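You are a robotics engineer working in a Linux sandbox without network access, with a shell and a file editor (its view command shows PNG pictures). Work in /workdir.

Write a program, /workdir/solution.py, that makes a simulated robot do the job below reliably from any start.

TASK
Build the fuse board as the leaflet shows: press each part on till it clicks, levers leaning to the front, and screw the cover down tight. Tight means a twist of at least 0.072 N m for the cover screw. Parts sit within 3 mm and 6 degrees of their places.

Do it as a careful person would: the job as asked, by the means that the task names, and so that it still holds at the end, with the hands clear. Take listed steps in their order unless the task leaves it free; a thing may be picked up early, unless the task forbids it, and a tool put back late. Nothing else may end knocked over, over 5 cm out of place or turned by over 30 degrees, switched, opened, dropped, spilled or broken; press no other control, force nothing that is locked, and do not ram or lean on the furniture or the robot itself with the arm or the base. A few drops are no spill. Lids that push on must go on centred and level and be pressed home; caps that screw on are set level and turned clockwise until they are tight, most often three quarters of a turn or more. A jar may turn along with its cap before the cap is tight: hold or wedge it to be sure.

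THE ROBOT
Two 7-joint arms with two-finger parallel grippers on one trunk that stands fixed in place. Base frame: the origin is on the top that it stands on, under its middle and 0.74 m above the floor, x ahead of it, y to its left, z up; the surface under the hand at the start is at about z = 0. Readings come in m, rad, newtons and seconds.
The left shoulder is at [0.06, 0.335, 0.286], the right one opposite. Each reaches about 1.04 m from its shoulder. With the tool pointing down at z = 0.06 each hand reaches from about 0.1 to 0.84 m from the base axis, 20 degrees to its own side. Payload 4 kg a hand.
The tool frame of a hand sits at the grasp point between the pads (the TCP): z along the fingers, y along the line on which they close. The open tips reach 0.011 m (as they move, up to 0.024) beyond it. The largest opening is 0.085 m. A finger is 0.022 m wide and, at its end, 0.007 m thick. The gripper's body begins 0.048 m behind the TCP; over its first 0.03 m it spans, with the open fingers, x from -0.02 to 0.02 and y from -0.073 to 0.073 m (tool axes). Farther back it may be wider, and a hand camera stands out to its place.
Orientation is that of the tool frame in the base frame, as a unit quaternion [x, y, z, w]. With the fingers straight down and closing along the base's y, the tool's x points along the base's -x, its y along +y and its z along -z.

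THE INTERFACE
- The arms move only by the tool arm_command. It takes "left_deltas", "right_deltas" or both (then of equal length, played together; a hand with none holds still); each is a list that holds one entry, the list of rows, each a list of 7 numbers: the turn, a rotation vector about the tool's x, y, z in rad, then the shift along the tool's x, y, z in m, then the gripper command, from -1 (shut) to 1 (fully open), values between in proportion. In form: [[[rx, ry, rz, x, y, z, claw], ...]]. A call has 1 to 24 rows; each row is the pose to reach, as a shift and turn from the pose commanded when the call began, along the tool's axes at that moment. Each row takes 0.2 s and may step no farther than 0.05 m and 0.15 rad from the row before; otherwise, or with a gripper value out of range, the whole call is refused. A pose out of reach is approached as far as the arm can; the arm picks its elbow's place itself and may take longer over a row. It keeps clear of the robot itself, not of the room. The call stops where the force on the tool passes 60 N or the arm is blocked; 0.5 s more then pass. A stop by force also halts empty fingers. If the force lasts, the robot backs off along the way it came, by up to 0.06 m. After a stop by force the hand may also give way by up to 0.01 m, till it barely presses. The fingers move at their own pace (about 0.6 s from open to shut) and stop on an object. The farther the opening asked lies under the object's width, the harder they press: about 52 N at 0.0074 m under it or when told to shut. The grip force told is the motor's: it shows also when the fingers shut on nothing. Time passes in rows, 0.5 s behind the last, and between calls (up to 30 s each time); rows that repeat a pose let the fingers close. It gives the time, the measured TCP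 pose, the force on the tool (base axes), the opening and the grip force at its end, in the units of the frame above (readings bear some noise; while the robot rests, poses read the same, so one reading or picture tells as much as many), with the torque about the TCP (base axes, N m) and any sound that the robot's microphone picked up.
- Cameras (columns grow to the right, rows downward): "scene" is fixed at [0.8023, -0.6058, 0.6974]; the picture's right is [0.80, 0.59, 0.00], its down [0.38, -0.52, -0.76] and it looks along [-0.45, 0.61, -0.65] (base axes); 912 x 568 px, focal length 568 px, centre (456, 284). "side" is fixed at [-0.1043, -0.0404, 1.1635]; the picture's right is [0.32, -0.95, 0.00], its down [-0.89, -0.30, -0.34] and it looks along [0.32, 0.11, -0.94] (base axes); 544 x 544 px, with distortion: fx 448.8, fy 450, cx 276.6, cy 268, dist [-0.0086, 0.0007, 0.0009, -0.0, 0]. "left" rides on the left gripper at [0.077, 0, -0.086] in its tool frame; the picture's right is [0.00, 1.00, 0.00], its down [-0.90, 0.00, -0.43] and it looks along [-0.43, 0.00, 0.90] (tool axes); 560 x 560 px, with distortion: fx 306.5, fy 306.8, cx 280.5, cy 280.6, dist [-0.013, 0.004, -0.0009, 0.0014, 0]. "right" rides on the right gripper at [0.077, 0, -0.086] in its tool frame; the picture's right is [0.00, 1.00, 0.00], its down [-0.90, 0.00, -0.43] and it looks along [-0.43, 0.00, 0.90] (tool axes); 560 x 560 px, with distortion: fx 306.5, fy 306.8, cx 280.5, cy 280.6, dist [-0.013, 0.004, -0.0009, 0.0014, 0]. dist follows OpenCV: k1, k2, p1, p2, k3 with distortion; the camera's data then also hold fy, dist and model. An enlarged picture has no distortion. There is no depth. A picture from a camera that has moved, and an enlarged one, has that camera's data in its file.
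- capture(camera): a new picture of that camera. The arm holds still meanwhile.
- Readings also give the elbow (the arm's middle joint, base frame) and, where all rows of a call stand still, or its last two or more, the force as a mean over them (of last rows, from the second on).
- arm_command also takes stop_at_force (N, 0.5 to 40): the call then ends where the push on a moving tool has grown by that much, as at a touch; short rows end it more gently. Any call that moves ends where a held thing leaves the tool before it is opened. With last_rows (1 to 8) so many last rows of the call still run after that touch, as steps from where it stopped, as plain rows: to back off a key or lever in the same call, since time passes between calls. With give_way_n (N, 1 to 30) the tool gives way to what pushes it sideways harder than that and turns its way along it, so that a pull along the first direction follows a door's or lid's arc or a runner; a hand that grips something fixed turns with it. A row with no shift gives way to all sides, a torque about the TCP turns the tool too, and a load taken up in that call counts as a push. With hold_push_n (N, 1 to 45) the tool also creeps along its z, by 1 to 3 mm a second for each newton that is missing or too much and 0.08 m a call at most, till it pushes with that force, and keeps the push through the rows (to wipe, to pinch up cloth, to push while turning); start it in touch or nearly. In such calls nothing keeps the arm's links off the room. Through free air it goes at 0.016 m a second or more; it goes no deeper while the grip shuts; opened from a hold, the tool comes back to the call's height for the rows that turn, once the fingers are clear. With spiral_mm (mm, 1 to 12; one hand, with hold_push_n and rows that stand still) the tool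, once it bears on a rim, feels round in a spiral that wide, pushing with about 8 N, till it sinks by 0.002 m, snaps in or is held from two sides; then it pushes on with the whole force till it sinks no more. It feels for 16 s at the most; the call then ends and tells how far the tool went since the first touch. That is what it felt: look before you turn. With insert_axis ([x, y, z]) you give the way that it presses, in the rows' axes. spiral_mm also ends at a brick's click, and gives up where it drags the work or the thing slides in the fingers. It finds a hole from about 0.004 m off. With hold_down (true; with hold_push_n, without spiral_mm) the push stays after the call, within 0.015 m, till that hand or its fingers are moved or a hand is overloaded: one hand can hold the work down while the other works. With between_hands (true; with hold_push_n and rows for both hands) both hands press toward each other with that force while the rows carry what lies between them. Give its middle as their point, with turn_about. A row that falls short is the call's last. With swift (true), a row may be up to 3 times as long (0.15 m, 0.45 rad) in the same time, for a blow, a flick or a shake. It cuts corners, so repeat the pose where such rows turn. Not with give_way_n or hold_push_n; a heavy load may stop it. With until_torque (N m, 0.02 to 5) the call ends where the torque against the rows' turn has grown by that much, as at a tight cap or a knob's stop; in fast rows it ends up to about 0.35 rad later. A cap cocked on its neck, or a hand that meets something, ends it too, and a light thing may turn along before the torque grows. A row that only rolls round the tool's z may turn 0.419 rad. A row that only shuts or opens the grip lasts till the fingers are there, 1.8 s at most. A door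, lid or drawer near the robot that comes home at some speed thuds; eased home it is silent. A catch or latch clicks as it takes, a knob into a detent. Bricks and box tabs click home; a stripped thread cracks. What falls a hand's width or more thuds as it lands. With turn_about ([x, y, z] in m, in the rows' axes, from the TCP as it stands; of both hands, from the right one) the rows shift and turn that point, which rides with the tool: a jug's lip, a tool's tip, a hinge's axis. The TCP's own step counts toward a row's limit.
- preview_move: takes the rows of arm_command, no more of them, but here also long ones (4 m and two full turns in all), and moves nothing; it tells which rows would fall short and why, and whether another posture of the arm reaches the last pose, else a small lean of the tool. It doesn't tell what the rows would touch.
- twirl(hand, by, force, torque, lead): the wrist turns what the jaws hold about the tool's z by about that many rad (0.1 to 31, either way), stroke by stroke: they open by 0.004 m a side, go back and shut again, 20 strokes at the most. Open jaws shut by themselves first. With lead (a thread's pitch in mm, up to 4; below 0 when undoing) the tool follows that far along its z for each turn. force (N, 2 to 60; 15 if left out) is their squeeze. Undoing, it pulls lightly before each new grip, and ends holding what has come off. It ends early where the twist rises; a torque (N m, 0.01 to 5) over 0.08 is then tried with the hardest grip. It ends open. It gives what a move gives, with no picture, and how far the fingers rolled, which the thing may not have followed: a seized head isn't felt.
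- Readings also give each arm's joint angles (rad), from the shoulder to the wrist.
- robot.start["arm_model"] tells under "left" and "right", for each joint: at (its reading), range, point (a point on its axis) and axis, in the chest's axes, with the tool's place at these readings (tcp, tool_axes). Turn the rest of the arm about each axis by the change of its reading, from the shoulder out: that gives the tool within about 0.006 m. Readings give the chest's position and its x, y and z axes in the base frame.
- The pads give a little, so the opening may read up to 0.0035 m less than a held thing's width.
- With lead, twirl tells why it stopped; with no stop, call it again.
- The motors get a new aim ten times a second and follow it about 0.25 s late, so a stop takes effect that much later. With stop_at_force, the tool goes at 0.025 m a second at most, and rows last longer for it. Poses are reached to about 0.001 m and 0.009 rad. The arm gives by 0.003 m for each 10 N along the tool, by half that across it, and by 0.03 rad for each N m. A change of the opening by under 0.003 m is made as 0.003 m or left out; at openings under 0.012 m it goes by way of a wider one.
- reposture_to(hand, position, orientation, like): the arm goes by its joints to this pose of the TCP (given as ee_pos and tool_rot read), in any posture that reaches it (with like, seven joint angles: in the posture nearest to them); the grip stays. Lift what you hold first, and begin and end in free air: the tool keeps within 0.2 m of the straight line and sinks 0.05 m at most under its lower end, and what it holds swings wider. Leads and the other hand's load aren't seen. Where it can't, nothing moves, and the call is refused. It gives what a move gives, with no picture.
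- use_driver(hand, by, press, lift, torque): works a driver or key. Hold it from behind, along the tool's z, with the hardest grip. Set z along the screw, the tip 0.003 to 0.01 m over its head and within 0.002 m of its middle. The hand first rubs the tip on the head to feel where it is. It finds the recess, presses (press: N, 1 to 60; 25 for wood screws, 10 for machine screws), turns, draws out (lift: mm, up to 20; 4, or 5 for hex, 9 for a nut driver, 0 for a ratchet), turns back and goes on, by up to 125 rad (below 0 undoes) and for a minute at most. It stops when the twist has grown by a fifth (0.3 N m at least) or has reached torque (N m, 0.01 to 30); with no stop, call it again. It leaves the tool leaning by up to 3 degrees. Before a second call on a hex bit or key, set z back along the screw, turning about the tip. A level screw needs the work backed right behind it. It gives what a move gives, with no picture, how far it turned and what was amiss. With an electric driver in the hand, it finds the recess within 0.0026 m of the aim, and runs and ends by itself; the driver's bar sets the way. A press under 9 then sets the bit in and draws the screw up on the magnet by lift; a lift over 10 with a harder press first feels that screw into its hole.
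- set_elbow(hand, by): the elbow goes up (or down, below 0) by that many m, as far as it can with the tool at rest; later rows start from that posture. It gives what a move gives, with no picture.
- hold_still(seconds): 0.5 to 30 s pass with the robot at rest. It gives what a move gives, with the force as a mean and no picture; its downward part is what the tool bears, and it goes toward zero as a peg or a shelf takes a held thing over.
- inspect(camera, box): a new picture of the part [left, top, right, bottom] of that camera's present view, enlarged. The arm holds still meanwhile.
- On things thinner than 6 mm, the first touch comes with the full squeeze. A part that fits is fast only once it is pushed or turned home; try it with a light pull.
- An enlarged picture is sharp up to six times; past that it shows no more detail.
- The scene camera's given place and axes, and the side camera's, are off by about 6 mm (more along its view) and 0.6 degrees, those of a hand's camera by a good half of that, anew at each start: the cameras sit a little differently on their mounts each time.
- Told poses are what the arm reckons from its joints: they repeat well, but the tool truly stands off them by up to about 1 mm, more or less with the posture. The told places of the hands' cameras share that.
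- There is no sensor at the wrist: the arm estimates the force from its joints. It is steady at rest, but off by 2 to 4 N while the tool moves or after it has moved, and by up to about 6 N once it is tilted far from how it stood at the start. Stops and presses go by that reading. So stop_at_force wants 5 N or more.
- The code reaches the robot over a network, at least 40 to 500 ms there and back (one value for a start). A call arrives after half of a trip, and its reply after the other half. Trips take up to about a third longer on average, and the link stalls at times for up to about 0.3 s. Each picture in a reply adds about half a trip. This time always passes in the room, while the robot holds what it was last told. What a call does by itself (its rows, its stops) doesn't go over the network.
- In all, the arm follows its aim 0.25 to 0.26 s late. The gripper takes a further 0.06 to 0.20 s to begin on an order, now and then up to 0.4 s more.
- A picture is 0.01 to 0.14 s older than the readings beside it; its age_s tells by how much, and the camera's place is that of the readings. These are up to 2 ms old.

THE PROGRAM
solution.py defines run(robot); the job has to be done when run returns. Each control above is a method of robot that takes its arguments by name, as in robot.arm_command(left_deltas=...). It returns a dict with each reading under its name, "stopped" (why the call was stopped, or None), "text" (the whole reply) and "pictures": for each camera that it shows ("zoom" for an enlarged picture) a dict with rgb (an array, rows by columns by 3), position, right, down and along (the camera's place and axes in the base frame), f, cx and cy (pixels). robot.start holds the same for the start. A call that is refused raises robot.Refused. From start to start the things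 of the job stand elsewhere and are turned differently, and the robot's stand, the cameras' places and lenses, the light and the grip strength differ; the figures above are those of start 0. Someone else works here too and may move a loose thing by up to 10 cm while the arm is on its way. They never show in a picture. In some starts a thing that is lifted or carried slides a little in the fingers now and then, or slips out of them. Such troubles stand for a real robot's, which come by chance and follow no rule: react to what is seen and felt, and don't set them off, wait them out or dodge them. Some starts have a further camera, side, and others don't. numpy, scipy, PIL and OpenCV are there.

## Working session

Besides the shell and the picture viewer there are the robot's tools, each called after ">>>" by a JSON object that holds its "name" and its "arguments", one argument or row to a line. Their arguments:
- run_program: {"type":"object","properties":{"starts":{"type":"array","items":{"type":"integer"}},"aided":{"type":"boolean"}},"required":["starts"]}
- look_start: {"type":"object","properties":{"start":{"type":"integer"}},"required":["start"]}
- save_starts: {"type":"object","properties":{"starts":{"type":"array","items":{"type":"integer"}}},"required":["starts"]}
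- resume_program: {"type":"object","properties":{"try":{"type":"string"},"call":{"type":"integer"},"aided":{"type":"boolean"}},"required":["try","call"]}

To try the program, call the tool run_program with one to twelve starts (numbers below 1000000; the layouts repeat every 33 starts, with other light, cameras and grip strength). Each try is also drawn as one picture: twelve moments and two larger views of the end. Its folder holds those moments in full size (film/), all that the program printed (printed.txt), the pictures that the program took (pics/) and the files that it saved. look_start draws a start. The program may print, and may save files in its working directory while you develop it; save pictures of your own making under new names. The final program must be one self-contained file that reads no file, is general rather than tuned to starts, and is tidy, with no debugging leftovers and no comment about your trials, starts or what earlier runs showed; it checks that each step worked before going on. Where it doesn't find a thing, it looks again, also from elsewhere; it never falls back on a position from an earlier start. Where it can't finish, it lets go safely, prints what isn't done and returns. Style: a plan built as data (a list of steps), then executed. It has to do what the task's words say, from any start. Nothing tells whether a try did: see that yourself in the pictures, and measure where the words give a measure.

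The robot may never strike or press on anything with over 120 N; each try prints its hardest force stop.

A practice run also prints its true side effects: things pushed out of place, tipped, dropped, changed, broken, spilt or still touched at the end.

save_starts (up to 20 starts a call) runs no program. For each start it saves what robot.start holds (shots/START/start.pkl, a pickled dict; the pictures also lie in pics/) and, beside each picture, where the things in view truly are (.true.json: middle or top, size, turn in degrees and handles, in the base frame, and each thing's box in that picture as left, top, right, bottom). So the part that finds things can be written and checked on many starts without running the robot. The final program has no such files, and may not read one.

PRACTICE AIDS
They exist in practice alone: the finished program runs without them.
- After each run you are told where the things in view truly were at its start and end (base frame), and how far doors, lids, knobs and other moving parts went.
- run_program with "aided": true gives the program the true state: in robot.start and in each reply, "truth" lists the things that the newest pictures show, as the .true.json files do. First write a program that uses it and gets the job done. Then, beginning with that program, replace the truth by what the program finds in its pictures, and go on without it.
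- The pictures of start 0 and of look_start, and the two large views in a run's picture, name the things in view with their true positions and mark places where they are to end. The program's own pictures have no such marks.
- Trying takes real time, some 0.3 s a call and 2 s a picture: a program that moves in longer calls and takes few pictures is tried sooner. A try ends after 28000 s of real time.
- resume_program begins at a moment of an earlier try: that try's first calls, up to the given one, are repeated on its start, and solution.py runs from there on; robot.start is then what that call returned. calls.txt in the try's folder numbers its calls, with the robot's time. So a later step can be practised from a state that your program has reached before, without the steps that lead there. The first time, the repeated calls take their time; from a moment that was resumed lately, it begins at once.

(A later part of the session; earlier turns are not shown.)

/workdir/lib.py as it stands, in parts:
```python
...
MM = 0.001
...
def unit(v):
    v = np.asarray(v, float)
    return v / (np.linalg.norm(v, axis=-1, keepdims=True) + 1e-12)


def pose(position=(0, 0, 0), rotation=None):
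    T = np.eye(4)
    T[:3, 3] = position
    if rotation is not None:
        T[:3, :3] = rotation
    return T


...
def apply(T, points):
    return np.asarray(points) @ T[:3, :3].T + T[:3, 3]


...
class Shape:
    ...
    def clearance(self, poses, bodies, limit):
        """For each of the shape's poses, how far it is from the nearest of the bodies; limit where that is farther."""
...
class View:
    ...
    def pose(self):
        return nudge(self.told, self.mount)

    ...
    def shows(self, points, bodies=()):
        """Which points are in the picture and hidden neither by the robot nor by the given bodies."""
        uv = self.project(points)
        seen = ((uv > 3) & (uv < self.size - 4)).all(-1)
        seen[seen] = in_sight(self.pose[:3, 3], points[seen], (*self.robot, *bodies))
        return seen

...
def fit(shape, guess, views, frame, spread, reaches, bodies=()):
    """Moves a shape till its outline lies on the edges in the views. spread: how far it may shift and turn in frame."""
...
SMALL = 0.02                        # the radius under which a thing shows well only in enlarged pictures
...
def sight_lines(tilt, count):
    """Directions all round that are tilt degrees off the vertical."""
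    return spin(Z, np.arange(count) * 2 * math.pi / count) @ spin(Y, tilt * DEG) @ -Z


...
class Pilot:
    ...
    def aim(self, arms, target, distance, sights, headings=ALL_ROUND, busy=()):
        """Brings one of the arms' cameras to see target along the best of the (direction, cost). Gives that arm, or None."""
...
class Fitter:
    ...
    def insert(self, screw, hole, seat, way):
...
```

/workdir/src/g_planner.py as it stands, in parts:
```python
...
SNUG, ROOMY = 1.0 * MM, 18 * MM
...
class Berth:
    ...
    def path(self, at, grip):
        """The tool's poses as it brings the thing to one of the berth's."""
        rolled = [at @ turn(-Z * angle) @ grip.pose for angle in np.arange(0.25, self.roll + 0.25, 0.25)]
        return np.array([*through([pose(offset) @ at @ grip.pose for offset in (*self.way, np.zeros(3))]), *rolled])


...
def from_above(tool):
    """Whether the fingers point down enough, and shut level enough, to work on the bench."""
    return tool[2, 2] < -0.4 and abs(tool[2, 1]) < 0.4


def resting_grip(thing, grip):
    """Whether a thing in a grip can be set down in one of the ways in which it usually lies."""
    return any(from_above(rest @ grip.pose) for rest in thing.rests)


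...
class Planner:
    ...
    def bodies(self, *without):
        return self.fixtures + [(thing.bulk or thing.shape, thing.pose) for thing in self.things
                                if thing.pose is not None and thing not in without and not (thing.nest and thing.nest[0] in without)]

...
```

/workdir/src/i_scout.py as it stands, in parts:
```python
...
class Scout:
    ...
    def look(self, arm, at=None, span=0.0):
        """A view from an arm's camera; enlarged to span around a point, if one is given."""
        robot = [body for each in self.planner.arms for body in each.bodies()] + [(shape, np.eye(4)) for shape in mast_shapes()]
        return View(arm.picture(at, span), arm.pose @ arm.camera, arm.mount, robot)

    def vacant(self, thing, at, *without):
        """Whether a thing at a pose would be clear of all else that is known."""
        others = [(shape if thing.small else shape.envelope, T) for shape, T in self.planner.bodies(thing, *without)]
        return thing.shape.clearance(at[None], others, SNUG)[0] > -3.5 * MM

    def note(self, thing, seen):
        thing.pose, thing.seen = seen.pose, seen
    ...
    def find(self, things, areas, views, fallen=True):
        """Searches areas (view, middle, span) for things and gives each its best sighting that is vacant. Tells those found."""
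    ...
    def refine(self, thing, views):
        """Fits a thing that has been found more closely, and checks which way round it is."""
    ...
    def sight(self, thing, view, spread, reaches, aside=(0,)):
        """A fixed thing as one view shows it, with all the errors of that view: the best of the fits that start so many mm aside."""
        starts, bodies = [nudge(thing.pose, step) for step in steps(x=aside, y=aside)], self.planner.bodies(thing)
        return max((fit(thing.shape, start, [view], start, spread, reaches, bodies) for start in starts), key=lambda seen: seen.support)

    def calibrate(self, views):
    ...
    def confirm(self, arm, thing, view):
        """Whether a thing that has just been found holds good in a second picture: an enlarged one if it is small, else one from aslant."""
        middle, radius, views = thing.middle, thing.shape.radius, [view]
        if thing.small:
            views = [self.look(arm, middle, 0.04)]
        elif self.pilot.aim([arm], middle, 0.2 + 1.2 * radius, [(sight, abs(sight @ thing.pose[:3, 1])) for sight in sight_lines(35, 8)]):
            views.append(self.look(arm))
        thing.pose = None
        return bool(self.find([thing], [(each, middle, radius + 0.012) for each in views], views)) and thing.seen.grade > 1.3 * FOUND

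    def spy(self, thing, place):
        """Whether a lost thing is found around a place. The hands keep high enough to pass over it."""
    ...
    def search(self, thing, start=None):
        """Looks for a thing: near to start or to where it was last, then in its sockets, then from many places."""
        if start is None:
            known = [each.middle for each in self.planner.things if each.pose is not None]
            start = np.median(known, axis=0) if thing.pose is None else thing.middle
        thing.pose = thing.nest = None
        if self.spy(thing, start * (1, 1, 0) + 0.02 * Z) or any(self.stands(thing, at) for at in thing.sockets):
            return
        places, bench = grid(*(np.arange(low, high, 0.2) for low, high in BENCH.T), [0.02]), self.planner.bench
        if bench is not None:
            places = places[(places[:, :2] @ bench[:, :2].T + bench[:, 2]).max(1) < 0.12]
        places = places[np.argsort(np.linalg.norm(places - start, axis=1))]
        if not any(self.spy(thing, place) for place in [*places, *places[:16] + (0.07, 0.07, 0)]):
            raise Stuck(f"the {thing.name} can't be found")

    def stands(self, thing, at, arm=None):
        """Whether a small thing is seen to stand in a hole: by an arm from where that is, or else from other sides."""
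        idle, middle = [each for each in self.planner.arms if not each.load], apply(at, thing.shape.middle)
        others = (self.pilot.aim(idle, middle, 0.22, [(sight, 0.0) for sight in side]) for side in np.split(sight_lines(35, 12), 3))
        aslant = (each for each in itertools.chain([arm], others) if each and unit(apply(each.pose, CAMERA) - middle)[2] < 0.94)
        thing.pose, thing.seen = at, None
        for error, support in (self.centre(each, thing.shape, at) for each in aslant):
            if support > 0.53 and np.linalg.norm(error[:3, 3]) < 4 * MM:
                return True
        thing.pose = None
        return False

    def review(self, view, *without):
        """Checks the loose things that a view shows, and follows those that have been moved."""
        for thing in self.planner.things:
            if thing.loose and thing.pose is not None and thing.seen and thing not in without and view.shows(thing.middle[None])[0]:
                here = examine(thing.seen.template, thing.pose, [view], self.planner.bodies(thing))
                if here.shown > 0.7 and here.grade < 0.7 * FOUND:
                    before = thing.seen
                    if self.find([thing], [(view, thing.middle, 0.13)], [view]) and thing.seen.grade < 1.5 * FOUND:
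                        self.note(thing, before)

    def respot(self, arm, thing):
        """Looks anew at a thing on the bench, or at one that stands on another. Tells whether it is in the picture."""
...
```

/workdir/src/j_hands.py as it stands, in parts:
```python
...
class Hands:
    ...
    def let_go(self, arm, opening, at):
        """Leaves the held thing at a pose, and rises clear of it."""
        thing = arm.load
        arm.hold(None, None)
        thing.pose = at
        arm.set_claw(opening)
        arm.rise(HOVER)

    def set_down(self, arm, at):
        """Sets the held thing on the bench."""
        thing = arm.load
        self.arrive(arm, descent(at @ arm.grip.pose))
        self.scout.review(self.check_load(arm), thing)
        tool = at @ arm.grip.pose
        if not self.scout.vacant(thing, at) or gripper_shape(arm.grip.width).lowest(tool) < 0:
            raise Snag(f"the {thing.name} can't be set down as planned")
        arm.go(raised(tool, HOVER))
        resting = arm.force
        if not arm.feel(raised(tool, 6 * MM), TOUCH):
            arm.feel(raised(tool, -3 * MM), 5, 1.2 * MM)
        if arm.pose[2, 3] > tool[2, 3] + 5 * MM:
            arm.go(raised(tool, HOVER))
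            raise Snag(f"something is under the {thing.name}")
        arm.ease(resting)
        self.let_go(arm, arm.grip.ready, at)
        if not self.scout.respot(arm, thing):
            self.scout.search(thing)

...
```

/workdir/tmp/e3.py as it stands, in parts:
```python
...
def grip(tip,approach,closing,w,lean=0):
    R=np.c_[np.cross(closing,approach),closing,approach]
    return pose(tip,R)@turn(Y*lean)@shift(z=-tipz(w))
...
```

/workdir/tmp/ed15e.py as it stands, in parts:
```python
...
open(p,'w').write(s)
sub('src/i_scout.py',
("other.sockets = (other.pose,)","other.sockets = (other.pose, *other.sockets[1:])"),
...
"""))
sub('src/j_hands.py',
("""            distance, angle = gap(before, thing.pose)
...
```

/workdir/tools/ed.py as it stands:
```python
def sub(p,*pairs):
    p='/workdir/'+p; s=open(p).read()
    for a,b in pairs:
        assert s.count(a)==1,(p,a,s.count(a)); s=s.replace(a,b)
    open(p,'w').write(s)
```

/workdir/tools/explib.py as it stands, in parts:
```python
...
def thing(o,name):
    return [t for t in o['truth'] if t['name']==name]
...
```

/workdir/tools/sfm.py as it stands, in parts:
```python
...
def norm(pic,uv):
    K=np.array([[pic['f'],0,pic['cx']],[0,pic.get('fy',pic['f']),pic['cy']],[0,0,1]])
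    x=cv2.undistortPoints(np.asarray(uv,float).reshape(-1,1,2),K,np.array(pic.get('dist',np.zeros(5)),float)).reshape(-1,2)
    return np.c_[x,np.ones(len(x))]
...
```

```bash
cd /workdir; cat src/g_planner.py src/h_pilot.py
```

```text
# ---------------------------------------------------------------- planning

HOVER = 0.06                        # how far above a grip the hand arrives and leaves
STANDOFF = 0.075                    # the same, along the tool, where two hands meet
SNUG, ROOMY = 1.0 * MM, 18 * MM
SETBACK = 1.0                       # what it costs to go again where things went wrong
DETOUR = 2.5                        # what it costs to change the grip on the way
SLACK = 7                           # mm by which the fingers open to let go in a tight place
MEETING_ROOM = np.array([[0.28, -0.2, 0.16], [0.5, 0.2, 0.36]])


@dataclass
class Berth:
    """Where a thing is to go."""
    poses: list                     # any of these will do
    way: np.ndarray                 # the offsets from it by which the thing comes, from the top down
    lean: float                     # how far the tool may lean there
    roll: float = 0.0               # how far the thing has to be turned there; one that isn't turned is let go
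    spares: list = ()               # poses to fall back on where the thing doesn't sit in the hand quite as planned

    def path(self, at, grip):
        """The tool's poses as it brings the thing to one of the berth's."""
        rolled = [at @ turn(-Z * angle) @ grip.pose for angle in np.arange(0.25, self.roll + 0.25, 0.25)]
        return np.array([*through([pose(offset) @ at @ grip.pose for offset in (*self.way, np.zeros(3))]), *rolled])


@dataclass
class Meeting:
    pose: np.ndarray                # of the thing, in the air
    grip: Grip                      # of the hand that takes it


def through(corners, step=0.012):
    return np.concatenate([corners[:1], *(line(A, B, step) for A, B in itertools.pairwise(corners))])


def from_above(tool):
    """Whether the fingers point down enough, and shut level enough, to work on the bench."""
    return tool[2, 2] < -0.4 and abs(tool[2, 1]) < 0.4


def resting_grip(thing, grip):
    """Whether a thing in a grip can be set down in one of the ways in which it usually lies."""
    return any(from_above(rest @ grip.pose) for rest in thing.rests)


def descent(tool):
    return through([raised(tool, HOVER), tool])


def advance(tool):
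    return through([tool @ shift(z=-STANDOFF), tool])


def sweep(chain, knots):
    """The tool's poses, half a row apart, as the joints go evenly from knot to knot and pause at each."""
    poses, shares = [], np.linspace(0, 1, 60)
    for a, b in itertools.pairwise(knots):
        dense = chain.tool(a + shares[:, None] * (b - a))
        shifts = np.linalg.norm(np.diff(dense[:, :3, 3], axis=0), axis=1) / ROW_SHIFT
        turns = np.linalg.norm(np.diff(dense[:, :3, :3], axis=0), axis=(1, 2)) / math.sqrt(2) / ROW_TURN
        progress = np.cumsum([0, *np.maximum(shifts, turns) + 1e-9])
        even = np.interp(np.linspace(0, progress[-1], 2 * math.ceil(progress[-1]) + 1)[1:], progress, shares)
        poses += list(chain.tool(a + np.append(even, [1, 1])[:, None] * (b - a)))
    return np.array(poses)


def straight(corners):
    """The same along straight lines."""
    poses = []
    for A, B in itertools.pairwise(corners):
        count = 2 * len(line(A, B, ROW_SHIFT, ROW_TURN))
        poses += [between(A, B, min(1, (i + 1) / count)) for i in range(count + 2)]
    return np.array(poses)


class Planner:
    """Knows what stands where, and finds grips, places and routes that touch nothing."""

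    def __init__(self, arms, box, things, fixtures):
        self.arms, self.box, self.things, self.fixtures = arms, box, things, fixtures
        self.floor = 0.0            # the hands stay above it
        self.bench = None           # the sides of an area that is known to be bench
        self.care = 1.0             # the share of the usual distances that is kept; less where nothing else will do
        self.random = np.random.default_rng(0)

    def other(self, arm):
        return self.arms[1 - self.arms.index(arm)]

    def bodies(self, *without):
        return self.fixtures + [(thing.bulk or thing.shape, thing.pose) for thing in self.things
                                if thing.pose is not None and thing not in without and not (thing.nest and thing.nest[0] in without)]

    def room(self, shape, poses, bodies, limit):
        return np.minimum(shape.clearance(poses, bodies, limit), shape.lowest(poses) - self.floor)

    @staticmethod
    def links_clear(arm, postures, bodies, room):
        """Whether the links keep clear of the bodies, and the hand and wrist of their own arm."""
        foot, (upper, frames), fore, wrist = arm.links(postures)
        gaps = [shape.clearance(at, bodies, room) for shape, at in ((upper, frames), fore, wrist)] + [wrist[0].lowest(wrist[1])]
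        for shape, at in (wrist, (gripper_shape(60), arm.chain.tool(postures))):
            gaps += [shape.clearance(at, [foot], room), shape.clearance(np.linalg.inv(frames) @ at, [(upper, np.eye(4))], room)]
        return np.min(gaps) >= room

    def stance(self, arm, path, bodies, easy=False):
        """Postures in which the arm can go along a short path, or None. Easy ones are well away from the joints' ends."""
        postures, costs = (values[0] for values in arm.chain.postures(path[:1]))
        for k in np.argsort(costs)[:1 if easy else 5]:
            if np.isfinite(costs[k]) and (along := arm.chain.follow(arm.chain.settle(postures[k], path[0]), path)) is not None:
                if arm.chain.room(along).min() > 0.3 * easy and self.links_clear(arm, along[[0, -1]], bodies, 20 * MM * self.care):
                    return along
        return None

    def reaches(self, arm, path, *without, busy=(), easy=False):
        """Whether an arm can go along a short path, with the other one parked or where it is busy."""
        other = self.other(arm)
        busy = busy or other.links(other.parked, PADDING)
        return gripper_shape(60).clearance(path[[0, -1]], busy, ROOMY).min() > 10 * MM * self.care \
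            and self.stance(arm, path, self.bodies(*without) + busy, easy) is not None

    @staticmethod
    def ranked(arm, tools, costs):
        """The reachable ones of many tool poses as (cost, index), the easiest first."""
        if not len(tools):
            return []
        costs = costs + arm.chain.postures(tools)[1].min(1) + 2.5 * (1 + tools[:, 2, 2])
        for T, cost in arm.shunned:
            costs[(np.abs(tools - T)[:, :2, 3].max(1) < 0.03) & (np.abs(tools - T)[:, :3, :3].max((1, 2)) < 0.3)] += cost
        return [(costs[k], k) for k in np.argsort(costs) if np.isfinite(costs[k])]

    # ------------------------------------------------------------ taking and setting down

    def fits(self, arm, thing, at, grip):
        """What it costs, for want of room or of strength, to take or leave a thing at a pose; infinite where it can't be done."""
        tool, bodies = at @ grip.pose, self.bodies(thing)
        wide, shut, path = gripper_shape(grip.ready), gripper_shape(grip.width), descent(tool)
        if min(shut.lowest(tool), wide.lowest(tool), wide.clearance(path, [(thing.shape, at)], 2 * SNUG).min()) < SNUG:
            return math.inf
        room = min(wide.clearance(path, bodies, ROOMY).min(), shut.clearance(tool[None], bodies, ROOMY).min())
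        if room < SNUG * (1 if thing.small else 2.5 * self.care) or not self.reaches(arm, path, thing):
            return math.inf
        return 0.6 * (1 - room / ROOMY) ** 2 + arm.chain.burden(tool, thing.mass)

    def everyway(self, thing):
        """All (arm, grip, cost) that there are for a thing."""
        return [(arm, grip, grip.cost) for arm in self.arms for grip in thing.grips]

    def holds(self, thing, at, choices):
        """Those of the (arm, grip, cost) that can take a thing at a pose, about the best first."""
        queue = []
        for arm in self.arms:
            own = [(grip, cost) for who, grip, cost in choices if who is arm and from_above(at @ grip.pose)]
            tools = at @ np.array([grip.pose for grip, _ in own]).reshape(-1, 4, 4)
            queue += [(cost, id(arm), k, False, arm, own[k][0]) for cost, k in self.ranked(arm, tools, [cost for _, cost in own])]
        while queue:
            queue.sort()
            cost, *order, checked, arm, grip = queue.pop(0)
            if checked:
                yield arm, grip, cost
            elif np.isfinite(extra := self.fits(arm, thing, at, grip)):
                queue.append((cost + extra, *order, True, arm, grip))

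    def docking(self, arm, thing, grip, berth):
        """The cost of bringing a thing in a grip to its berth, and the pose it then has; None where it can't be done."""
        targets = np.array([T for T in berth.poses if (T @ grip.pose)[2, 2] < -math.cos(berth.lean)]).reshape(-1, 4, 4)
        bodies = self.bodies(thing)
        for cost, k in self.ranked(arm, targets @ grip.pose, 0.0):
            tool, path = targets[k] @ grip.pose, berth.path(targets[k], grip)
            if self.room(gripper_shape(grip.width), path, bodies, SNUG).min() < SNUG:
                continue
            if not berth.roll and self.room(gripper_shape(grip.width + SLACK), descent(tool), bodies, SNUG).min() < SNUG:
                continue
            if self.reaches(arm, path, thing, easy=berth.roll > 0):
                return cost + 5 * (1 + tool[2, 2]), targets[k]
        return None

    def finishers(self, thing, berth):
        """All (arm, grip, cost) with which a thing can go to its berth."""
        return [(arm, grip, grip.cost + found[0]) for arm in self.arms for grip in thing.grips
                if (found := self.docking(arm, thing, grip, berth))]

    def spots(self, thing, rest):
        """Free poses on the bench, as an array."""
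        near = self.bodies(thing) + [arm.links(arm.q)[0] for arm in self.arms]
        places = grid(*(np.arange(low, high, 0.035) for low, high in BENCH.T), [0])
        places = places[(places[:, :2] @ self.bench[:, :2].T + self.bench[:, 2]).max(1) < 0]
        places = places[np.min([shape.distance(apply(inv(T), places + 0.01 * Z)) for shape, T in near], axis=0) > 0.04]
        poses = np.array([pose(place) @ spun @ rest for place in places for spun in ROUND[::2]]).reshape(-1, 4, 4)
        corners = grid(*zip(thing.shape.low, thing.shape.high)) @ poses[:, :2, :3].transpose(0, 2, 1) + poses[:, None, :2, 3]
        return poses[(corners @ self.bench[:, :2].T + self.bench[:, 2]).max((1, 2)) < 0]

    def stopover(self, arm, thing, grip, takers, reserved=()):
        """A free pose on the bench, outside reserved room, at which an arm can leave a thing for one of the takers; or None."""
        poses, costs, bodies = [], [], [*self.bodies(thing), *reserved]
        for rest in thing.rests:
            able = sorted((t for t in takers if from_above(rest @ t[1].pose)), key=lambda t: t[2] + 2.5 * (rest @ t[1].pose)[2, 2])
            if able and from_above(rest @ grip.pose):
                poses += list(spots := self.spots(thing, rest))
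                costs += list(np.min([who.chain.postures(spots @ theirs.pose)[1].min(1) + cost for taker in self.arms
                                      for who, theirs, cost in [t for t in able if t[0] is taker][:2]], axis=0))
        poses = np.array(poses).reshape(-1, 4, 4)
        costs = np.add(costs, 1.5 * np.linalg.norm(poses[:, :2, 3] - thing.pose[:2, 3], axis=1))
        free = (poses[k] for _, k in self.ranked(arm, poses @ grip.pose, costs)
                if thing.shape.clearance(poses[k:k + 1], bodies, 0.025)[0] >= 0.025)
        return next((at for at in itertools.islice(free, 150)
                     if self.fits(arm, thing, at, grip) < 0.1 and next(self.holds(thing, at, takers), None)), None)

    def clearings(self, arm):
        """Poses of the tool, just above the bench, with room all round for what it holds; first the place that it came from."""
        thing, hand, bodies = arm.load, gripper_shape(FULL_OPENING), self.bodies(arm.load)
        tips = gripper_shape(arm.grip.width)
        places = self.spots(thing, UPRIGHT)
        if thing.seen:
            origin = apply(thing.seen.pose, thing.shape.middle) * (1, 1, 0)
            if np.linalg.norm(thing.middle[:2] - origin[:2]) < 0.03:
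                yield raised(arm.pose, 3 * MM - tips.lowest(arm.pose))
            places = np.concatenate([places, pose(origin) @ np.array([turn(Z * yaw_of(thing.seen.pose)) @ spun for spun in ROUND[::6]])])
        tools = raised(places @ turn(X * math.pi), tips.high[2] + 3 * MM)
        ranks = self.ranked(arm, tools, 3 * np.linalg.norm(tools[:, :2, 3] - arm.pose[:2, 3], axis=1))
        for margin, (_, k) in itertools.product((0.04, 0.008), ranks):
            load = tools[k] @ inv(arm.grip.pose)
            load = raised(load, -thing.shape.lowest(load))
            if min(2 * hand.clearance(tools[k:k + 1], bodies, margin)[0], thing.shape.clearance(load[None], bodies, margin)[0]) >= margin:
                if self.reaches(arm, descent(tools[k]), thing):
                    yield tools[k]

    def passers(self, thing, finishers):
        """All (arm, grip, cost) with which a thing can be set down for one of the finishers; failing those, handed to one."""
        rests = [rest for rest in thing.rests if any(from_above(rest @ grip.pose) for _, grip, _ in finishers)]
        return [hold for hold in self.everyway(thing) if any(from_above(rest @ hold[1].pose) for rest in rests)] \
            or [(arm, grip, cost) for arm, grip, cost in self.everyway(thing)
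                if any(who is not arm and self.compatible(grip, theirs, 4 * SNUG) for who, theirs, _ in finishers)]

    @staticmethod
    def compatible(one, two, room):
        """Whether each of two hands can come to its grip on a thing, and leave it, while the other one holds."""
        gaps = (gripper_shape(moving.ready).clearance(advance(moving.pose), [(gripper_shape(still.width), still.pose)], room)
                for moving, still in ((one, two), (two, one)))
        return all(along.min() >= room for along in gaps)

    def meeting(self, giver, thing, grip, takers):
        """How the other arm can take a thing over in the air in one of the takers' grips; or None."""
        taker, hand = self.other(giver), gripper_shape(grip.ready)
        options = [(theirs, cost) for who, theirs, cost in sorted(takers, key=lambda t: t[2])
                   if who is taker and self.compatible(grip, theirs, 4 * SNUG)][:4]
        if thing.small or not options:
            return None
        count, bodies = 1500, self.bodies(thing)
        poses = np.tile(np.eye(4), (count, 1, 1))
        poses[:, :3, :3], poses[:, :3, 3] = Rotation.random(count, self.random).as_matrix(), self.random.uniform(*MEETING_ROOM, (count, 3))
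        poses = poses @ pose(-thing.shape.middle)
        poses = poses[(poses @ grip.pose)[:, 2, 2] < -0.1]
        costs = giver.chain.postures(poses @ grip.pose)[1].min(1) + 2.5 * (poses @ grip.pose)[:, 2, 2] + 3 * poses[:, 2, 3]
        costs += self.box.shape.beyond(apply(inv(self.box.pose), poses[:, :3, 3] * (1, 1, 0))) < 0.04
        ranks = sorted((cost, k, i) for i, (theirs, own) in enumerate(options)
                       for cost, k in self.ranked(taker, poses @ theirs.pose, costs + own))
        for _, k, i in ranks[:60]:
            theirs = options[i][0]
            leaving, coming = advance(poses[k] @ grip.pose)[::-1], advance(poses[k] @ theirs.pose)
            if min(self.room(shape, at, bodies, 0.04).min() for shape, at in
                   ((hand, leaving), (gripper_shape(theirs.ready), coming), (thing.shape, poses[k:k + 1]))) < 0.04:
                continue
            if (along := self.stance(giver, leaving, bodies + [(gripper_shape(theirs.width), coming[-1])])) is not None:
                if self.stance(taker, coming, bodies + giver.links(along[0], PADDING) + [(hand, leaving[0])]) is not None:
                    return Meeting(poses[k], theirs)
        return None

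    def first_holds(self, thing, finishers):
        """Arms and grips to take a thing with, the best first: those that can finish, or pass it on to one that can."""
        direct = list(itertools.islice(self.holds(thing, thing.pose, finishers), 4))
        every = (self.holds(thing, thing.pose, [(arm, grip, grip.cost + DETOUR) for grip in thing.grips]) for arm in self.arms)
        hopeless = []
        for arm, grip, cost in heapq.merge(*(itertools.islice(holds, 6) for holds in every), key=lambda hold: hold[2]):
            while direct and direct[0][2] < cost + DETOUR / 2:
                yield direct.pop(0)[:2]
            if self.meeting(arm, thing, grip, finishers) or self.stopover(arm, thing, grip, finishers) is not None:
                yield arm, grip
            else:
                hopeless.append((arm, grip))
        yield from [hold[:2] for hold in direct] + hopeless

    def blockers(self, thing):
        """Loose parts that keep the hands from a thing, alone or with a second one; each with the room that a hand needs there."""
        parts = [other for other in self.things
                 if other.loose and other.part and not other.small and other is not thing and other.pose is not None]
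        near = sorted(parts, key=lambda other: np.linalg.norm(other.middle - thing.middle) - other.shape.radius)[:4]
        for gone in (*itertools.combinations(near, 1), *itertools.permutations(near, 2)):
            without = copy(self)
            without.things = [kept for kept in self.things if kept not in gone]
            for _, grip, _ in itertools.islice(without.holds(thing, thing.pose, self.everyway(thing)), 1):
                yield gone[0], [(gripper_shape(FULL_OPENING), thing.pose @ grip.pose)]

    # ------------------------------------------------------------ routes

    def route(self, arm, goal, then=()):
        """Rows that take the tool to goal in a posture from which it can go on along then; or None."""
        chain, hand = arm.chain, gripper_shape(round(max(arm.opening, arm.claw)))
        moving = [(hand, np.eye(4))] + ([(arm.load.shape, inv(arm.grip.pose))] if arm.load else [])
        bodies = self.bodies(arm.load) + self.other(arm).bodies(PADDING)
        postures, costs = (values[0] for values in chain.postures(goal[None]))
        order = np.argsort(costs + 0.04 * ((postures - arm.q) ** 2).sum(1))
        ends = (chain.settle(postures[k], goal) for k in order if np.isfinite(costs[k]))
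        ends = list(itertools.islice((end for end in ends if chain.follow(end, np.array([goal, *then])) is not None), 3))

        def above(T, level):
            """The pose, if any, straight above T at which all that moves is as high as level."""
            short = level - min(shape.lowest(T @ at) for shape, at in moving)
            return [raised(T, short)] if short > 0.01 else []

        def lifted(q, level, aside=(0, 0)):
            for T in above(chain.tool(q), level):
                along = chain.follow(q, line(chain.tool(q), shift(*aside) @ T, 0.04))
                yield q - 0.3 * np.eye(7)[1] * chain.signs if along is None else along[-1]

        def candidates():
            for level in (0.0, 0.13, 0.2, 0.3, 0.44):
                yield straight([arm.pose, *above(arm.pose, level), *above(goal, level), goal])
                for end in ends:
                    yield sweep(chain, [arm.q, *lifted(arm.q, level), *lifted(end, level), end])
            for end in ends * 20:
                first, last = (lifted(q, self.random.uniform(0.1, 0.35), self.random.normal(0, 0.06, 2)) for q in (arm.q, end))
                detour = [(arm.q + end + arm.parked) / 3 + self.random.normal(0, 0.4, 7)][:self.random.integers(2)]
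                yield sweep(chain, [arm.q, *first, *detour, *last, end])

        def crowding(path):
            """A cost for passing close to things; infinite where it is too close."""
            rooms = np.min([self.room(shape, path @ at, bodies, ROOMY) for shape, at in moving], axis=0)
            wanted = np.minimum(*(min(room, 4 * MM) - 2 * MM + 0.2 * np.linalg.norm((path - T)[:, :3] * (0.05, 0.05, 0.05, 1), axis=(1, 2))
                                  for T, room in ((arm.pose, rooms[0]), (goal, max(rooms[-1], 0)))))
            if np.any(rooms < np.minimum(wanted, wanted / 2).clip(max=6 * MM)):
                return math.inf
            return 3 * (np.minimum(wanted, ROOMY) - rooms).max().clip(0) / ROOMY

        best, least = None, math.inf
        for tried, path in enumerate(candidates()):
            if least < costs.min() + 0.5 + 0.05 * tried:
                break
            cost = 0.003 * len(path) + crowding(path)
            if cost < least and (along := chain.follow(arm.q, np.array([*path, *then]))) is not None:
                if (cost := cost + chain.strain(along[len(path) - 1])) < least and self.links_clear(arm, along[1::2], bodies, 8 * MM):
                    best, least = path[1::2], cost
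        return best


# ---------------------------------------------------------------- moving about

ALL_ROUND = np.arange(12) * 30 * DEG
WATCH_DISTANCE = 0.28


def sight_lines(tilt, count):
    """Directions all round that are tilt degrees off the vertical."""
    return spin(Z, np.arange(count) * 2 * math.pi / count) @ spin(Y, tilt * DEG) @ -Z


def eye_pose(eye, target, heading):
    """The tool pose from which the hand's camera, on the side of heading, sees target well clear of the fingers."""
    ahead = unit(np.subtract(target, eye))
    side = unit(np.cross(ahead, (math.cos(heading), math.sin(heading), 0)))
    return pose(eye, np.column_stack([np.cross(side, ahead), side, ahead])) @ turn(Y * 8 * DEG) @ pose(-CAMERA)


class Pilot:
    """Takes the arms along planned routes, one at a time."""

    def __init__(self, planner):
        self.planner = planner
        self.trails = {arm: [] for arm in planner.arms}

    def drive(self, arm, goal, then=()):
        """Tells whether there was a route."""
        if (rows := self.planner.route(arm, goal, then)) is None:
            return False
        if len(rows) > 6:
            self.trails[arm] = [*rows[-2::-1], arm.pose]
        arm.run(rows)
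        return True

    def retrace(self, arm):
        """Backs out of a tight place by the way that the arm came."""
        trail, self.trails[arm] = self.trails[arm], []
        if trail and gap(arm.pose, trail[0])[0] < 0.05:
            arm.run([*line(arm.pose, trail[0], 0.02), *trail])

    def park(self, arm):
        """Takes an arm up and aside, and straightens out its joints if they have wound up."""
        goal = arm.chain.tool(arm.parked)
        if gap(arm.pose, goal)[0] > 0.02 and not self.drive(arm, goal):
            self.retrace(arm)
            if not self.drive(arm, goal):
                arm.rise(max(goal[2, 3] - 0.04 - arm.pose[2, 3], 0))
        if np.abs(arm.q - arm.parked).max() > 0.7 and arm.pose[2, 3] > goal[2, 3] - 0.1:
            arm.reposture(goal, arm.parked)

    def travel(self, arm, goal, then=(), alone=True):
        """Brings the tool to goal, the other arm out of the way first. Tells whether there was a route."""
        arm.errand = goal
        if alone:
            self.park(self.planner.other(arm))
        if self.drive(arm, goal, then):
            return True
        self.park(arm)
        if not (arrived := self.drive(arm, goal, then)):
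            arm.shunned.append((goal, math.inf))
        return arrived

    def aim(self, arms, target, distance, sights, headings=ALL_ROUND, busy=()):
        """Brings one of the arms' cameras to see target along the best of the (direction, cost). Gives that arm, or None."""
        planner, bodies = self.planner, self.planner.bodies() + list(busy)
        tools = np.array([eye_pose(target - distance * sight, target, heading) for sight, _ in sights for heading in headings])
        roomy = planner.room(gripper_shape(FULL_OPENING), tools, bodies, 0.03) >= 0.03
        tools, costs = tools[roomy], np.repeat([cost for _, cost in sights], len(headings))[roomy]
        ranks = sorted((cost, i, k) for i, arm in enumerate(arms) for cost, k in planner.ranked(arm, tools, costs))
        reachable = ((arms[i], tools[k]) for _, i, k in ranks[:150] if planner.reaches(arms[i], tools[k:k + 1], busy=busy))
        return next((arm for arm, tool in itertools.islice(reachable, 3) if self.travel(arm, tool, alone=not busy)), None)

    def overlook(self, arms, target, distance, headings=ALL_ROUND):
        """The same, from above."""
        sights = [(-Z, 0.0)] + [(sight, tilt / 40) for tilt in (20, 40) for sight in sight_lines(tilt, 8)]
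        return self.aim(arms, target, distance, sights, headings)

    def watch(self, worker, at, marks):
        """Brings the idle arm's camera to see points on the worker's load at a pose, from where the worker's own can't judge them."""
        tool, target = at @ worker.grip.pose, marks.mean(0)
        along = worker.chain.follow(worker.q, line(worker.pose, tool, 0.02))
        down = [(gripper_shape(worker.grip.width + SLACK), tool), *worker.links(worker.q if along is None else along[-1], PADDING)]
        own, bodies = unit(target - apply(tool, CAMERA)), self.planner.bodies(worker.load) + down
        sights = [(sight, 5 * (1 - in_sight(target - WATCH_DISTANCE * sight, marks, bodies).mean())
                   + 2 * (sight @ tool[:3, 0]) ** 2 + 2 * (sight @ own) ** 2) for tilt in (35, 50, 65) for sight in sight_lines(tilt, 16)]
        helper = self.planner.other(worker)
        helper.claw = FULL_OPENING
        return self.aim([helper], target, WATCH_DISTANCE, sights, busy=[*worker.bodies(PADDING), *down, (worker.load.shape, at)])
```

```bash
cd /workdir; for d in runs/052_* runs/055_start11 runs/055_start1 runs/055_start3 runs/055_start7 runs/054_start4; do echo -n "$(basename $d): "; grep -h "centre\|STEP 1[456]" $d/trace.txt | sed 's/^\[[0-9]* [0-9]*s\] *//; s/## STEP \([0-9]*\).*/| \1/; s/centre //; s/ 0\. \]/]/' | head -24 | tr -s ' ' | tr '\n' ' '; echo; done; cat tmp/d40.py; grep -n "def best_fit" -A22 src/d_vision.py; grep -n "^def fit" -A50 src/d_vision.py
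```

```text
052_start201: | 14 [-1. 1. 0.] 0.95 [-0.3 0.3 ] 0.86 | 15 [-1.4 -0.8 ] 0.86 [-0.1 0.3 ] 0.74 | 16 
052_start204: | 14 [ 1.1 -1.7 ] 0.89 [-0.4 -0.2 ] 0.80 | 15 [-0.2 -2.4 ] 0.88 [-0.6 0. ] 0.84 | 16 
052_start205: | 14 [-1.3 0.1 ] 0.93 [-0.6 -0.9 ] 0.60 | 15 [-2.1 -0.3 ] 0.94 [-0.7 -0.6 ] 0.68 | 16 
052_start206: | 14 [0.3 1.5] 0.94 [-0. -0.5 ] 0.69 | 15 [1.4 1.6] 0.95 [-0.3 0.1 ] 0.68 | 16 
052_start209: | 14 [ 1.7 -0.6 ] 0.96 [ 0.4 -0.3 ] 0.79 | 15 [ 0.8 -1.7 ] 0.95 [0. 0.3] 0.72 | 16 
052_start310: | 14 [2.7 2.2] 0.85 [0.7 1. ] 0.67 | 15 [ 1.3 -2.8 ] 0.80 [ 0.4 -0.2 ] 0.65 | 16 
052_start311: | 14 [1.1 0.1] 0.95 [-0. 0.3 ] 0.66 | 15 [0.4 0.8] 0.94 [-0.1 -0.8 ] 0.75 | 16 
052_start312: | 14 [-0.8 -0.2 ] 0.95 [-1. -0.7 ] 0.66 | 15 [ 0.3 -1.8 ] 0.90 [0.3 0.7] 0.62 | 16 
052_start313: | 14 [-0.3 -1.1 ] 0.86 [-0. 0.3 ] 0.78 | 15 [-0.5 -0.9 ] 0.98 [0.7 0.4] 0.82 | 16 
052_start314: | 14 [ 1.8 -1.4 ] 0.95 [0.1 1. ] 0.67 | 15 [1. 0.7] 0.90 [-0.8 -0.4 ] 0.60 | 16 
055_start11: | 14 [-1.3 -0.2 ] 0.25 [ 1.2 -1.5 ] 0.27 [-1.9 1.3 ] 0.30 [-0.9 -0. ] 0.73 | 15 [-1.6 -0.4 ] 0.28 [ 2.3 -1.9 ] 0.31 [-1.4 1.8 ] 0.29 [-0.5 -0.3 ] 0.71 
055_start1: | 14 
055_start3: | 14 
055_start7: | 14 [-1.4 0.5 ] 0.24 [2.4 0.8] 0.17 [-1.6 1.4 ] 0.25 [4.2 2.5] 0.35 [1.1 1.1] 0.28 [2.9 1.9] 0.40 
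054_start4: | 14 [ 1.8 -2. ] 0.95 [0.4 0.9] 0.67 | 15 [-0.4 -0.9 ] 0.98 [-1. -0.5 ] 0.76 
import sys,re; sys.path.insert(0,'/workdir/tools')
from replay import *
shapes=dict(full=screw_shape(), cyl=Shape([rod("metal",0,0,2.45,(0,16),12),rod("metal",0,0,4.4,(15.5,18.5),16)]), hole=None)
for run in runs('052')+runs('054'):
    L=open(f'runs/{run}/trace.txt').read().split('\n'); n=None
    for i,l in enumerate(L):
        if ' look ' in l: n=int(l.split()[-1])
        if ' centre ' not in l: continue
        f,arm,v,T=at(run,n)
        ctr=v.pose[:3,3]+v.pose[:3,2]*((0.08-v.pose[2,3])/v.pose[2,2])
        holes=[f.box.pose@pose((x,0,.077)) for x in (-.123,.123)]
        hole=min(holes,key=lambda H:np.linalg.norm(v.project(H[:3,3])-280))
        if np.linalg.norm(v.project(hole[:3,3])-280)>150: continue
        seat=raised(hole,-.013); o=[]
        for k,S in shapes.items():
            A=seat if S else hole
            r=best_fit(S or disc_shape(3.4),A,[v],pose(A[:3,3]),np.array([1.5,1.5,0,0,0,0])*MM,steps(x=(-2,0,2),y=(-2,0,2)),())
            o.append('%s %.2f %.1f'%(k,r.support,np.linalg.norm((r.pose-A)[:3,3])*1000))
        d=unit(hole[:3,3]-v.pose[:3,3])
        print(run,n,'held ' if arm.load else 'EMPTYHAND','tilt %2.0f'%math.degrees(math.acos(-d[2])),*o,sep='  ')
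127:def best_fit(shape, guess, views, frame, spread, starts, bodies):
128-    """The best of several fits, each of which starts a step (shift and turn in frame) away from the guess."""
129-    frames = [nudge(frame, step) for step in starts]
130-    fits = [fit(shape, moved @ inv(frame) @ guess, views, moved, spread, (3 * MM, 1.5 * MM, MM), bodies) for moved in frames]
131-    return max(fits, key=lambda seen: seen.support - np.dot(gap(guess @ pose(shape.middle), seen.pose @ pose(shape.middle)), (4, 0.1)))
132-
133-
134-def steps(x=(0,), y=(0,), z=(0,), pitch=(0,)):
135-    """All combinations of shifts in mm and of turns about y in degrees."""
136-    return grid(x, y, z, [0], pitch, [0]) * np.repeat([MM, DEG], 3)
137-
138-
139-def calibrate(box, sightings, mounts):
140-    """The place of the box and the cameras' mounts that agree best with all its sightings; mounts are changed in place."""
141-    def place(x):
142-        return box @ shift(x[0], x[1]) @ turn(Z * x[2])
143-
144-    def misses(x):
145-        guessed = dict(zip(mounts, x[3:].reshape(-1, 6)))
146-        rows = [(x[3:].reshape(-1, 6) / MOUNT_SPREAD).ravel()]
147-        for side, told, seen, doubt in sightings:
148-            error = inv(place(x)) @ nudge(told, guessed[side]) @ seen
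149-            rows.append(np.linalg.solve(np.linalg.cholesky(doubt + np.diag(ARM_SPREAD ** 2)), [*error[:3, 3], *rotvec(error)]))
97:def fit(shape, guess, views, frame, spread, reaches, bodies=()):
98-    """Moves a shape till its outline lies on the edges in the views. spread: how far it may shift and turn in frame."""
99-    move, result = np.zeros(6), Fit(guess, 0.0, np.diag(np.square(spread)))
100-    for reach in reaches:
101-        found = [e for view in views if (e := view.edges(shape, result.pose, reach, bodies))]
102-        if not found:
103-            return Fit(result.pose, 0.0, result.doubt)
104-        width = max(e[2].shape[1] for e in found)
105-        points, across, weight, grain = (np.concatenate([e[i] for e in found]) for i in (0, 1, 4, 5))
106-        places, strengths = (np.vstack([np.pad(e[i], ((0, 0), (0, width - e[i].shape[1]))) for e in found]) for i in (2, 3))
107-        swell = (across * (points - apply(result.pose, shape.middle))).sum(1) * SIZE_SPREAD / shape.radius
108-        moved = nudge(frame, move * spread)
109-        across = across @ moved[:3, :3]
110-        J = np.column_stack([np.hstack([across, np.cross(apply(inv(moved), points), across)]) * spread, swell])
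111-        step = np.zeros(7)
112-        for share in (0.6, 0.5, 0.4, 0.3, 0.25, 0.2, 0.15, 0.1, 0.1):
113-            blur = np.maximum(share * reach / grain, 0.7)
114-            misses = places - (J @ step)[:, None]
115-            pulls = strengths * np.exp(-0.5 * (misses / blur[:, None]) ** 2)
116-            scale = 0.25 * weight / (pulls.sum(1) + 0.15) / blur ** 2
117-            stiffness = J.T @ (J * (scale * pulls.sum(1))[:, None]) + np.eye(7)
118-            step += np.linalg.solve(stiffness, J.T @ (scale * (pulls * misses).sum(1)) - np.append(move, 0) - step)
119-        move += step[:6]
120-        tolerance = np.maximum(0.8, 0.3 * MM / grain)[:, None]
121-        result = Fit(nudge(frame, move * spread) @ inv(frame) @ guess,
122-                     np.average((strengths * np.exp(-0.5 * (misses / tolerance) ** 2)).max(1), weights=weight),
123-                     np.linalg.inv(stiffness)[:6, :6] * np.outer(spread, spread))
124-    return result
125-
126-
127-def best_fit(shape, guess, views, frame, spread, starts, bodies):
128-    """The best of several fits, each of which starts a step (shift and turn in frame) away from the guess."""
129-    frames = [nudge(frame, step) for step in starts]
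130-    fits = [fit(shape, moved @ inv(frame) @ guess, views, moved, spread, (3 * MM, 1.5 * MM, MM), bodies) for moved in frames]
131-    return max(fits, key=lambda seen: seen.support - np.dot(gap(guess @ pose(shape.middle), seen.pose @ pose(shape.middle)), (4, 0.1)))
132-
133-
134-def steps(x=(0,), y=(0,), z=(0,), pitch=(0,)):
135-    """All combinations of shifts in mm and of turns about y in degrees."""
136-    return grid(x, y, z, [0], pitch, [0]) * np.repeat([MM, DEG], 3)
137-
138-
139-def calibrate(box, sightings, mounts):
140-    """The place of the box and the cameras' mounts that agree best with all its sightings; mounts are changed in place."""
141-    def place(x):
142-        return box @ shift(x[0], x[1]) @ turn(Z * x[2])
143-
144-    def misses(x):
145-        guessed = dict(zip(mounts, x[3:].reshape(-1, 6)))
146-        rows = [(x[3:].reshape(-1, 6) / MOUNT_SPREAD).ravel()]
147-        for side, told, seen, doubt in sightings:
```

```bash
cd /workdir; cat tools/ed.py; python - <<'E'
import sys; sys.path.insert(0,'tools')
from ed import sub
sub('src/i_scout.py',
('''        others = [(shape if thing.small else shape.envelope, T) for shape, T in self.planner.bodies(thing, *without)]
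        return thing.shape.clearance(at[None], others, SNUG)[0] > -3.5 * MM
''','''        others = [(shape if thing.small else shape.envelope, T) for shape, T in self.planner.bodies(thing, *without)]
        twins = (np.linalg.norm((apply(at, shape.middle) - apply(T, shape.middle))[:2]) for shape, T in others if shape.radius < SMALL)
        return thing.shape.clearance(at[None], others, SNUG)[0] > -3.5 * MM and not (thing.small and any(far < 0.013 for far in twins))
'''),
('''        return max((fit(thing.shape, start, [view], start, spread, reaches, bodies) for start in starts), key=lambda seen: seen.support)
''','''        fits = (fit(thing.shape, start, [view], pose(start[:3, 3]), spread, reaches, bodies) for start in starts)
        return max(fits, key=lambda seen: seen.support)
'''),
('''        """Whether a thing that has just been found holds good in a second picture: an enlarged one if it is small, else one from aslant."""
        middle, radius, views = thing.middle, thing.shape.radius, [view]
        if thing.small:
            views = [self.look(arm, middle, 0.04)]
        elif self.pilot.aim([arm], middle, 0.2 + 1.2 * radius, [(sight, abs(sight @ thing.pose[:3, 1])) for sight in sight_lines(35, 8)]):
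            views.append(self.look(arm))
''','''        """Whether a thing that has just been found holds good together with a second picture, from aslant. A small one is enlarged."""
        middle, radius, first = thing.middle, thing.shape.radius, unit(thing.middle - view.pose[:3, 3])
        box, lengthwise = ((middle, 0.04), thing.pose[:3, 2]) if thing.small else ((), thing.pose[:3, 1])
        sights = [(sight, abs(sight @ lengthwise) + 4 * thing.small * sight @ first) for sight in sight_lines(35, 8)]
        views = [self.look(arm, *box) if box else view]
        if self.pilot.aim([arm], middle, 0.2 + 1.2 * radius, sights):
            views.append(self.look(arm, *box))
'''),
('''        """Looks for a thing: near to start or to where it was last, then in its sockets, then from many places."""''',
 '''        """Looks for a thing: in its sockets, then near to start or to where it was last, then from many places."""'''),
('''        if self.spy(thing, start * (1, 1, 0) + 0.02 * Z) or any(self.stands(thing, at) for at in thing.sockets):''',
 '''        if any(self.stands(thing, at) for at in thing.sockets) or self.spy(thing, start * (1, 1, 0) + 0.02 * Z):'''),
('''np.linalg.norm(error[:3, 3]) < 4 * MM:''','''np.linalg.norm(error[:3, 3]) < 3 * MM:'''),
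('''            if thing.loose and thing.pose is not None and thing.seen and thing not in without and view.shows(thing.middle[None])[0]:''',
 '''            if thing.on_bench and thing not in without and view.shows(thing.middle[None])[0]:'''),
('''        if thing.seen:
            found = bool(self.find([thing], [(view, thing.middle, 0.12)], [view]))
            return found and (self.confirm(arm, thing, view) if thing.small else self.refine(thing, [view]).shown > 0.4)
''','''        if thing.seen and not thing.small:
            return bool(self.find([thing], [(view, thing.middle, 0.12)], [view])) and self.refine(thing, [view]).shown > 0.4
'''))
sub('src/i_scout.py',('''            if thing.on_bench and thing not in without and view.shows(thing.middle[None])[0]:''',
'''            followed = thing.loose and thing.seen and thing.pose is not None and not thing.small and thing not in without
            if followed and view.shows(thing.middle[None])[0]:'''))
sub('src/j_hands.py',
('''        self.let_go(arm, arm.grip.ready, at)
        if not self.scout.respot(arm, thing):
''','''        self.let_go(arm, arm.grip.ready, at)
        if thing.small or not self.scout.respot(arm, thing):
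'''))
sub('src/g_planner.py',
('''        rests = [rest for rest in thing.rests if any(from_above(rest @ grip.pose) for _, grip, _ in finishers)]
''','''        rests = [rest for rest in thing.rests if any(resting_grip(rest, grip) for _, grip, _ in finishers)]
'''))
E
grep -n "resting_grip\|from_above" src/*.py
```

```text
def sub(p,*pairs):
    p='/workdir/'+p; s=open(p).read()
    for a,b in pairs:
        assert s.count(a)==1,(p,a,s.count(a)); s=s.replace(a,b)
    open(p,'w').write(s)
src/g_planner.py:39:def from_above(tool):
src/g_planner.py:44:def resting_grip(thing, grip):
src/g_planner.py:46:    return any(from_above(rest @ grip.pose) for rest in thing.rests)
src/g_planner.py:155:            own = [(grip, cost) for who, grip, cost in choices if who is arm and from_above(at @ grip.pose)]
src/g_planner.py:199:            able = sorted((t for t in takers if from_above(rest @ t[1].pose)), key=lambda t: t[2] + 2.5 * (rest @ t[1].pose)[2, 2])
src/g_planner.py:200:            if able and from_above(rest @ grip.pose):
src/g_planner.py:232:        rests = [rest for rest in thing.rests if any(resting_grip(rest, grip) for _, grip, _ in finishers)]
src/g_planner.py:233:        return [hold for hold in self.everyway(thing) if any(from_above(rest @ hold[1].pose) for rest in rests)] \
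src/j_hands.py:159:                     if not resting_grip(blocker, grip) or planner.stopover(arm, blocker, grip, everyway, reserved) is not None)
src/j_hands.py:169:        if not resting_grip(thing, arm.grip):
src/j_hands.py:170:            if meeting := planner.meeting(arm, thing, arm.grip, [hold for hold in everyway if resting_grip(thing, hold[1])]):
```

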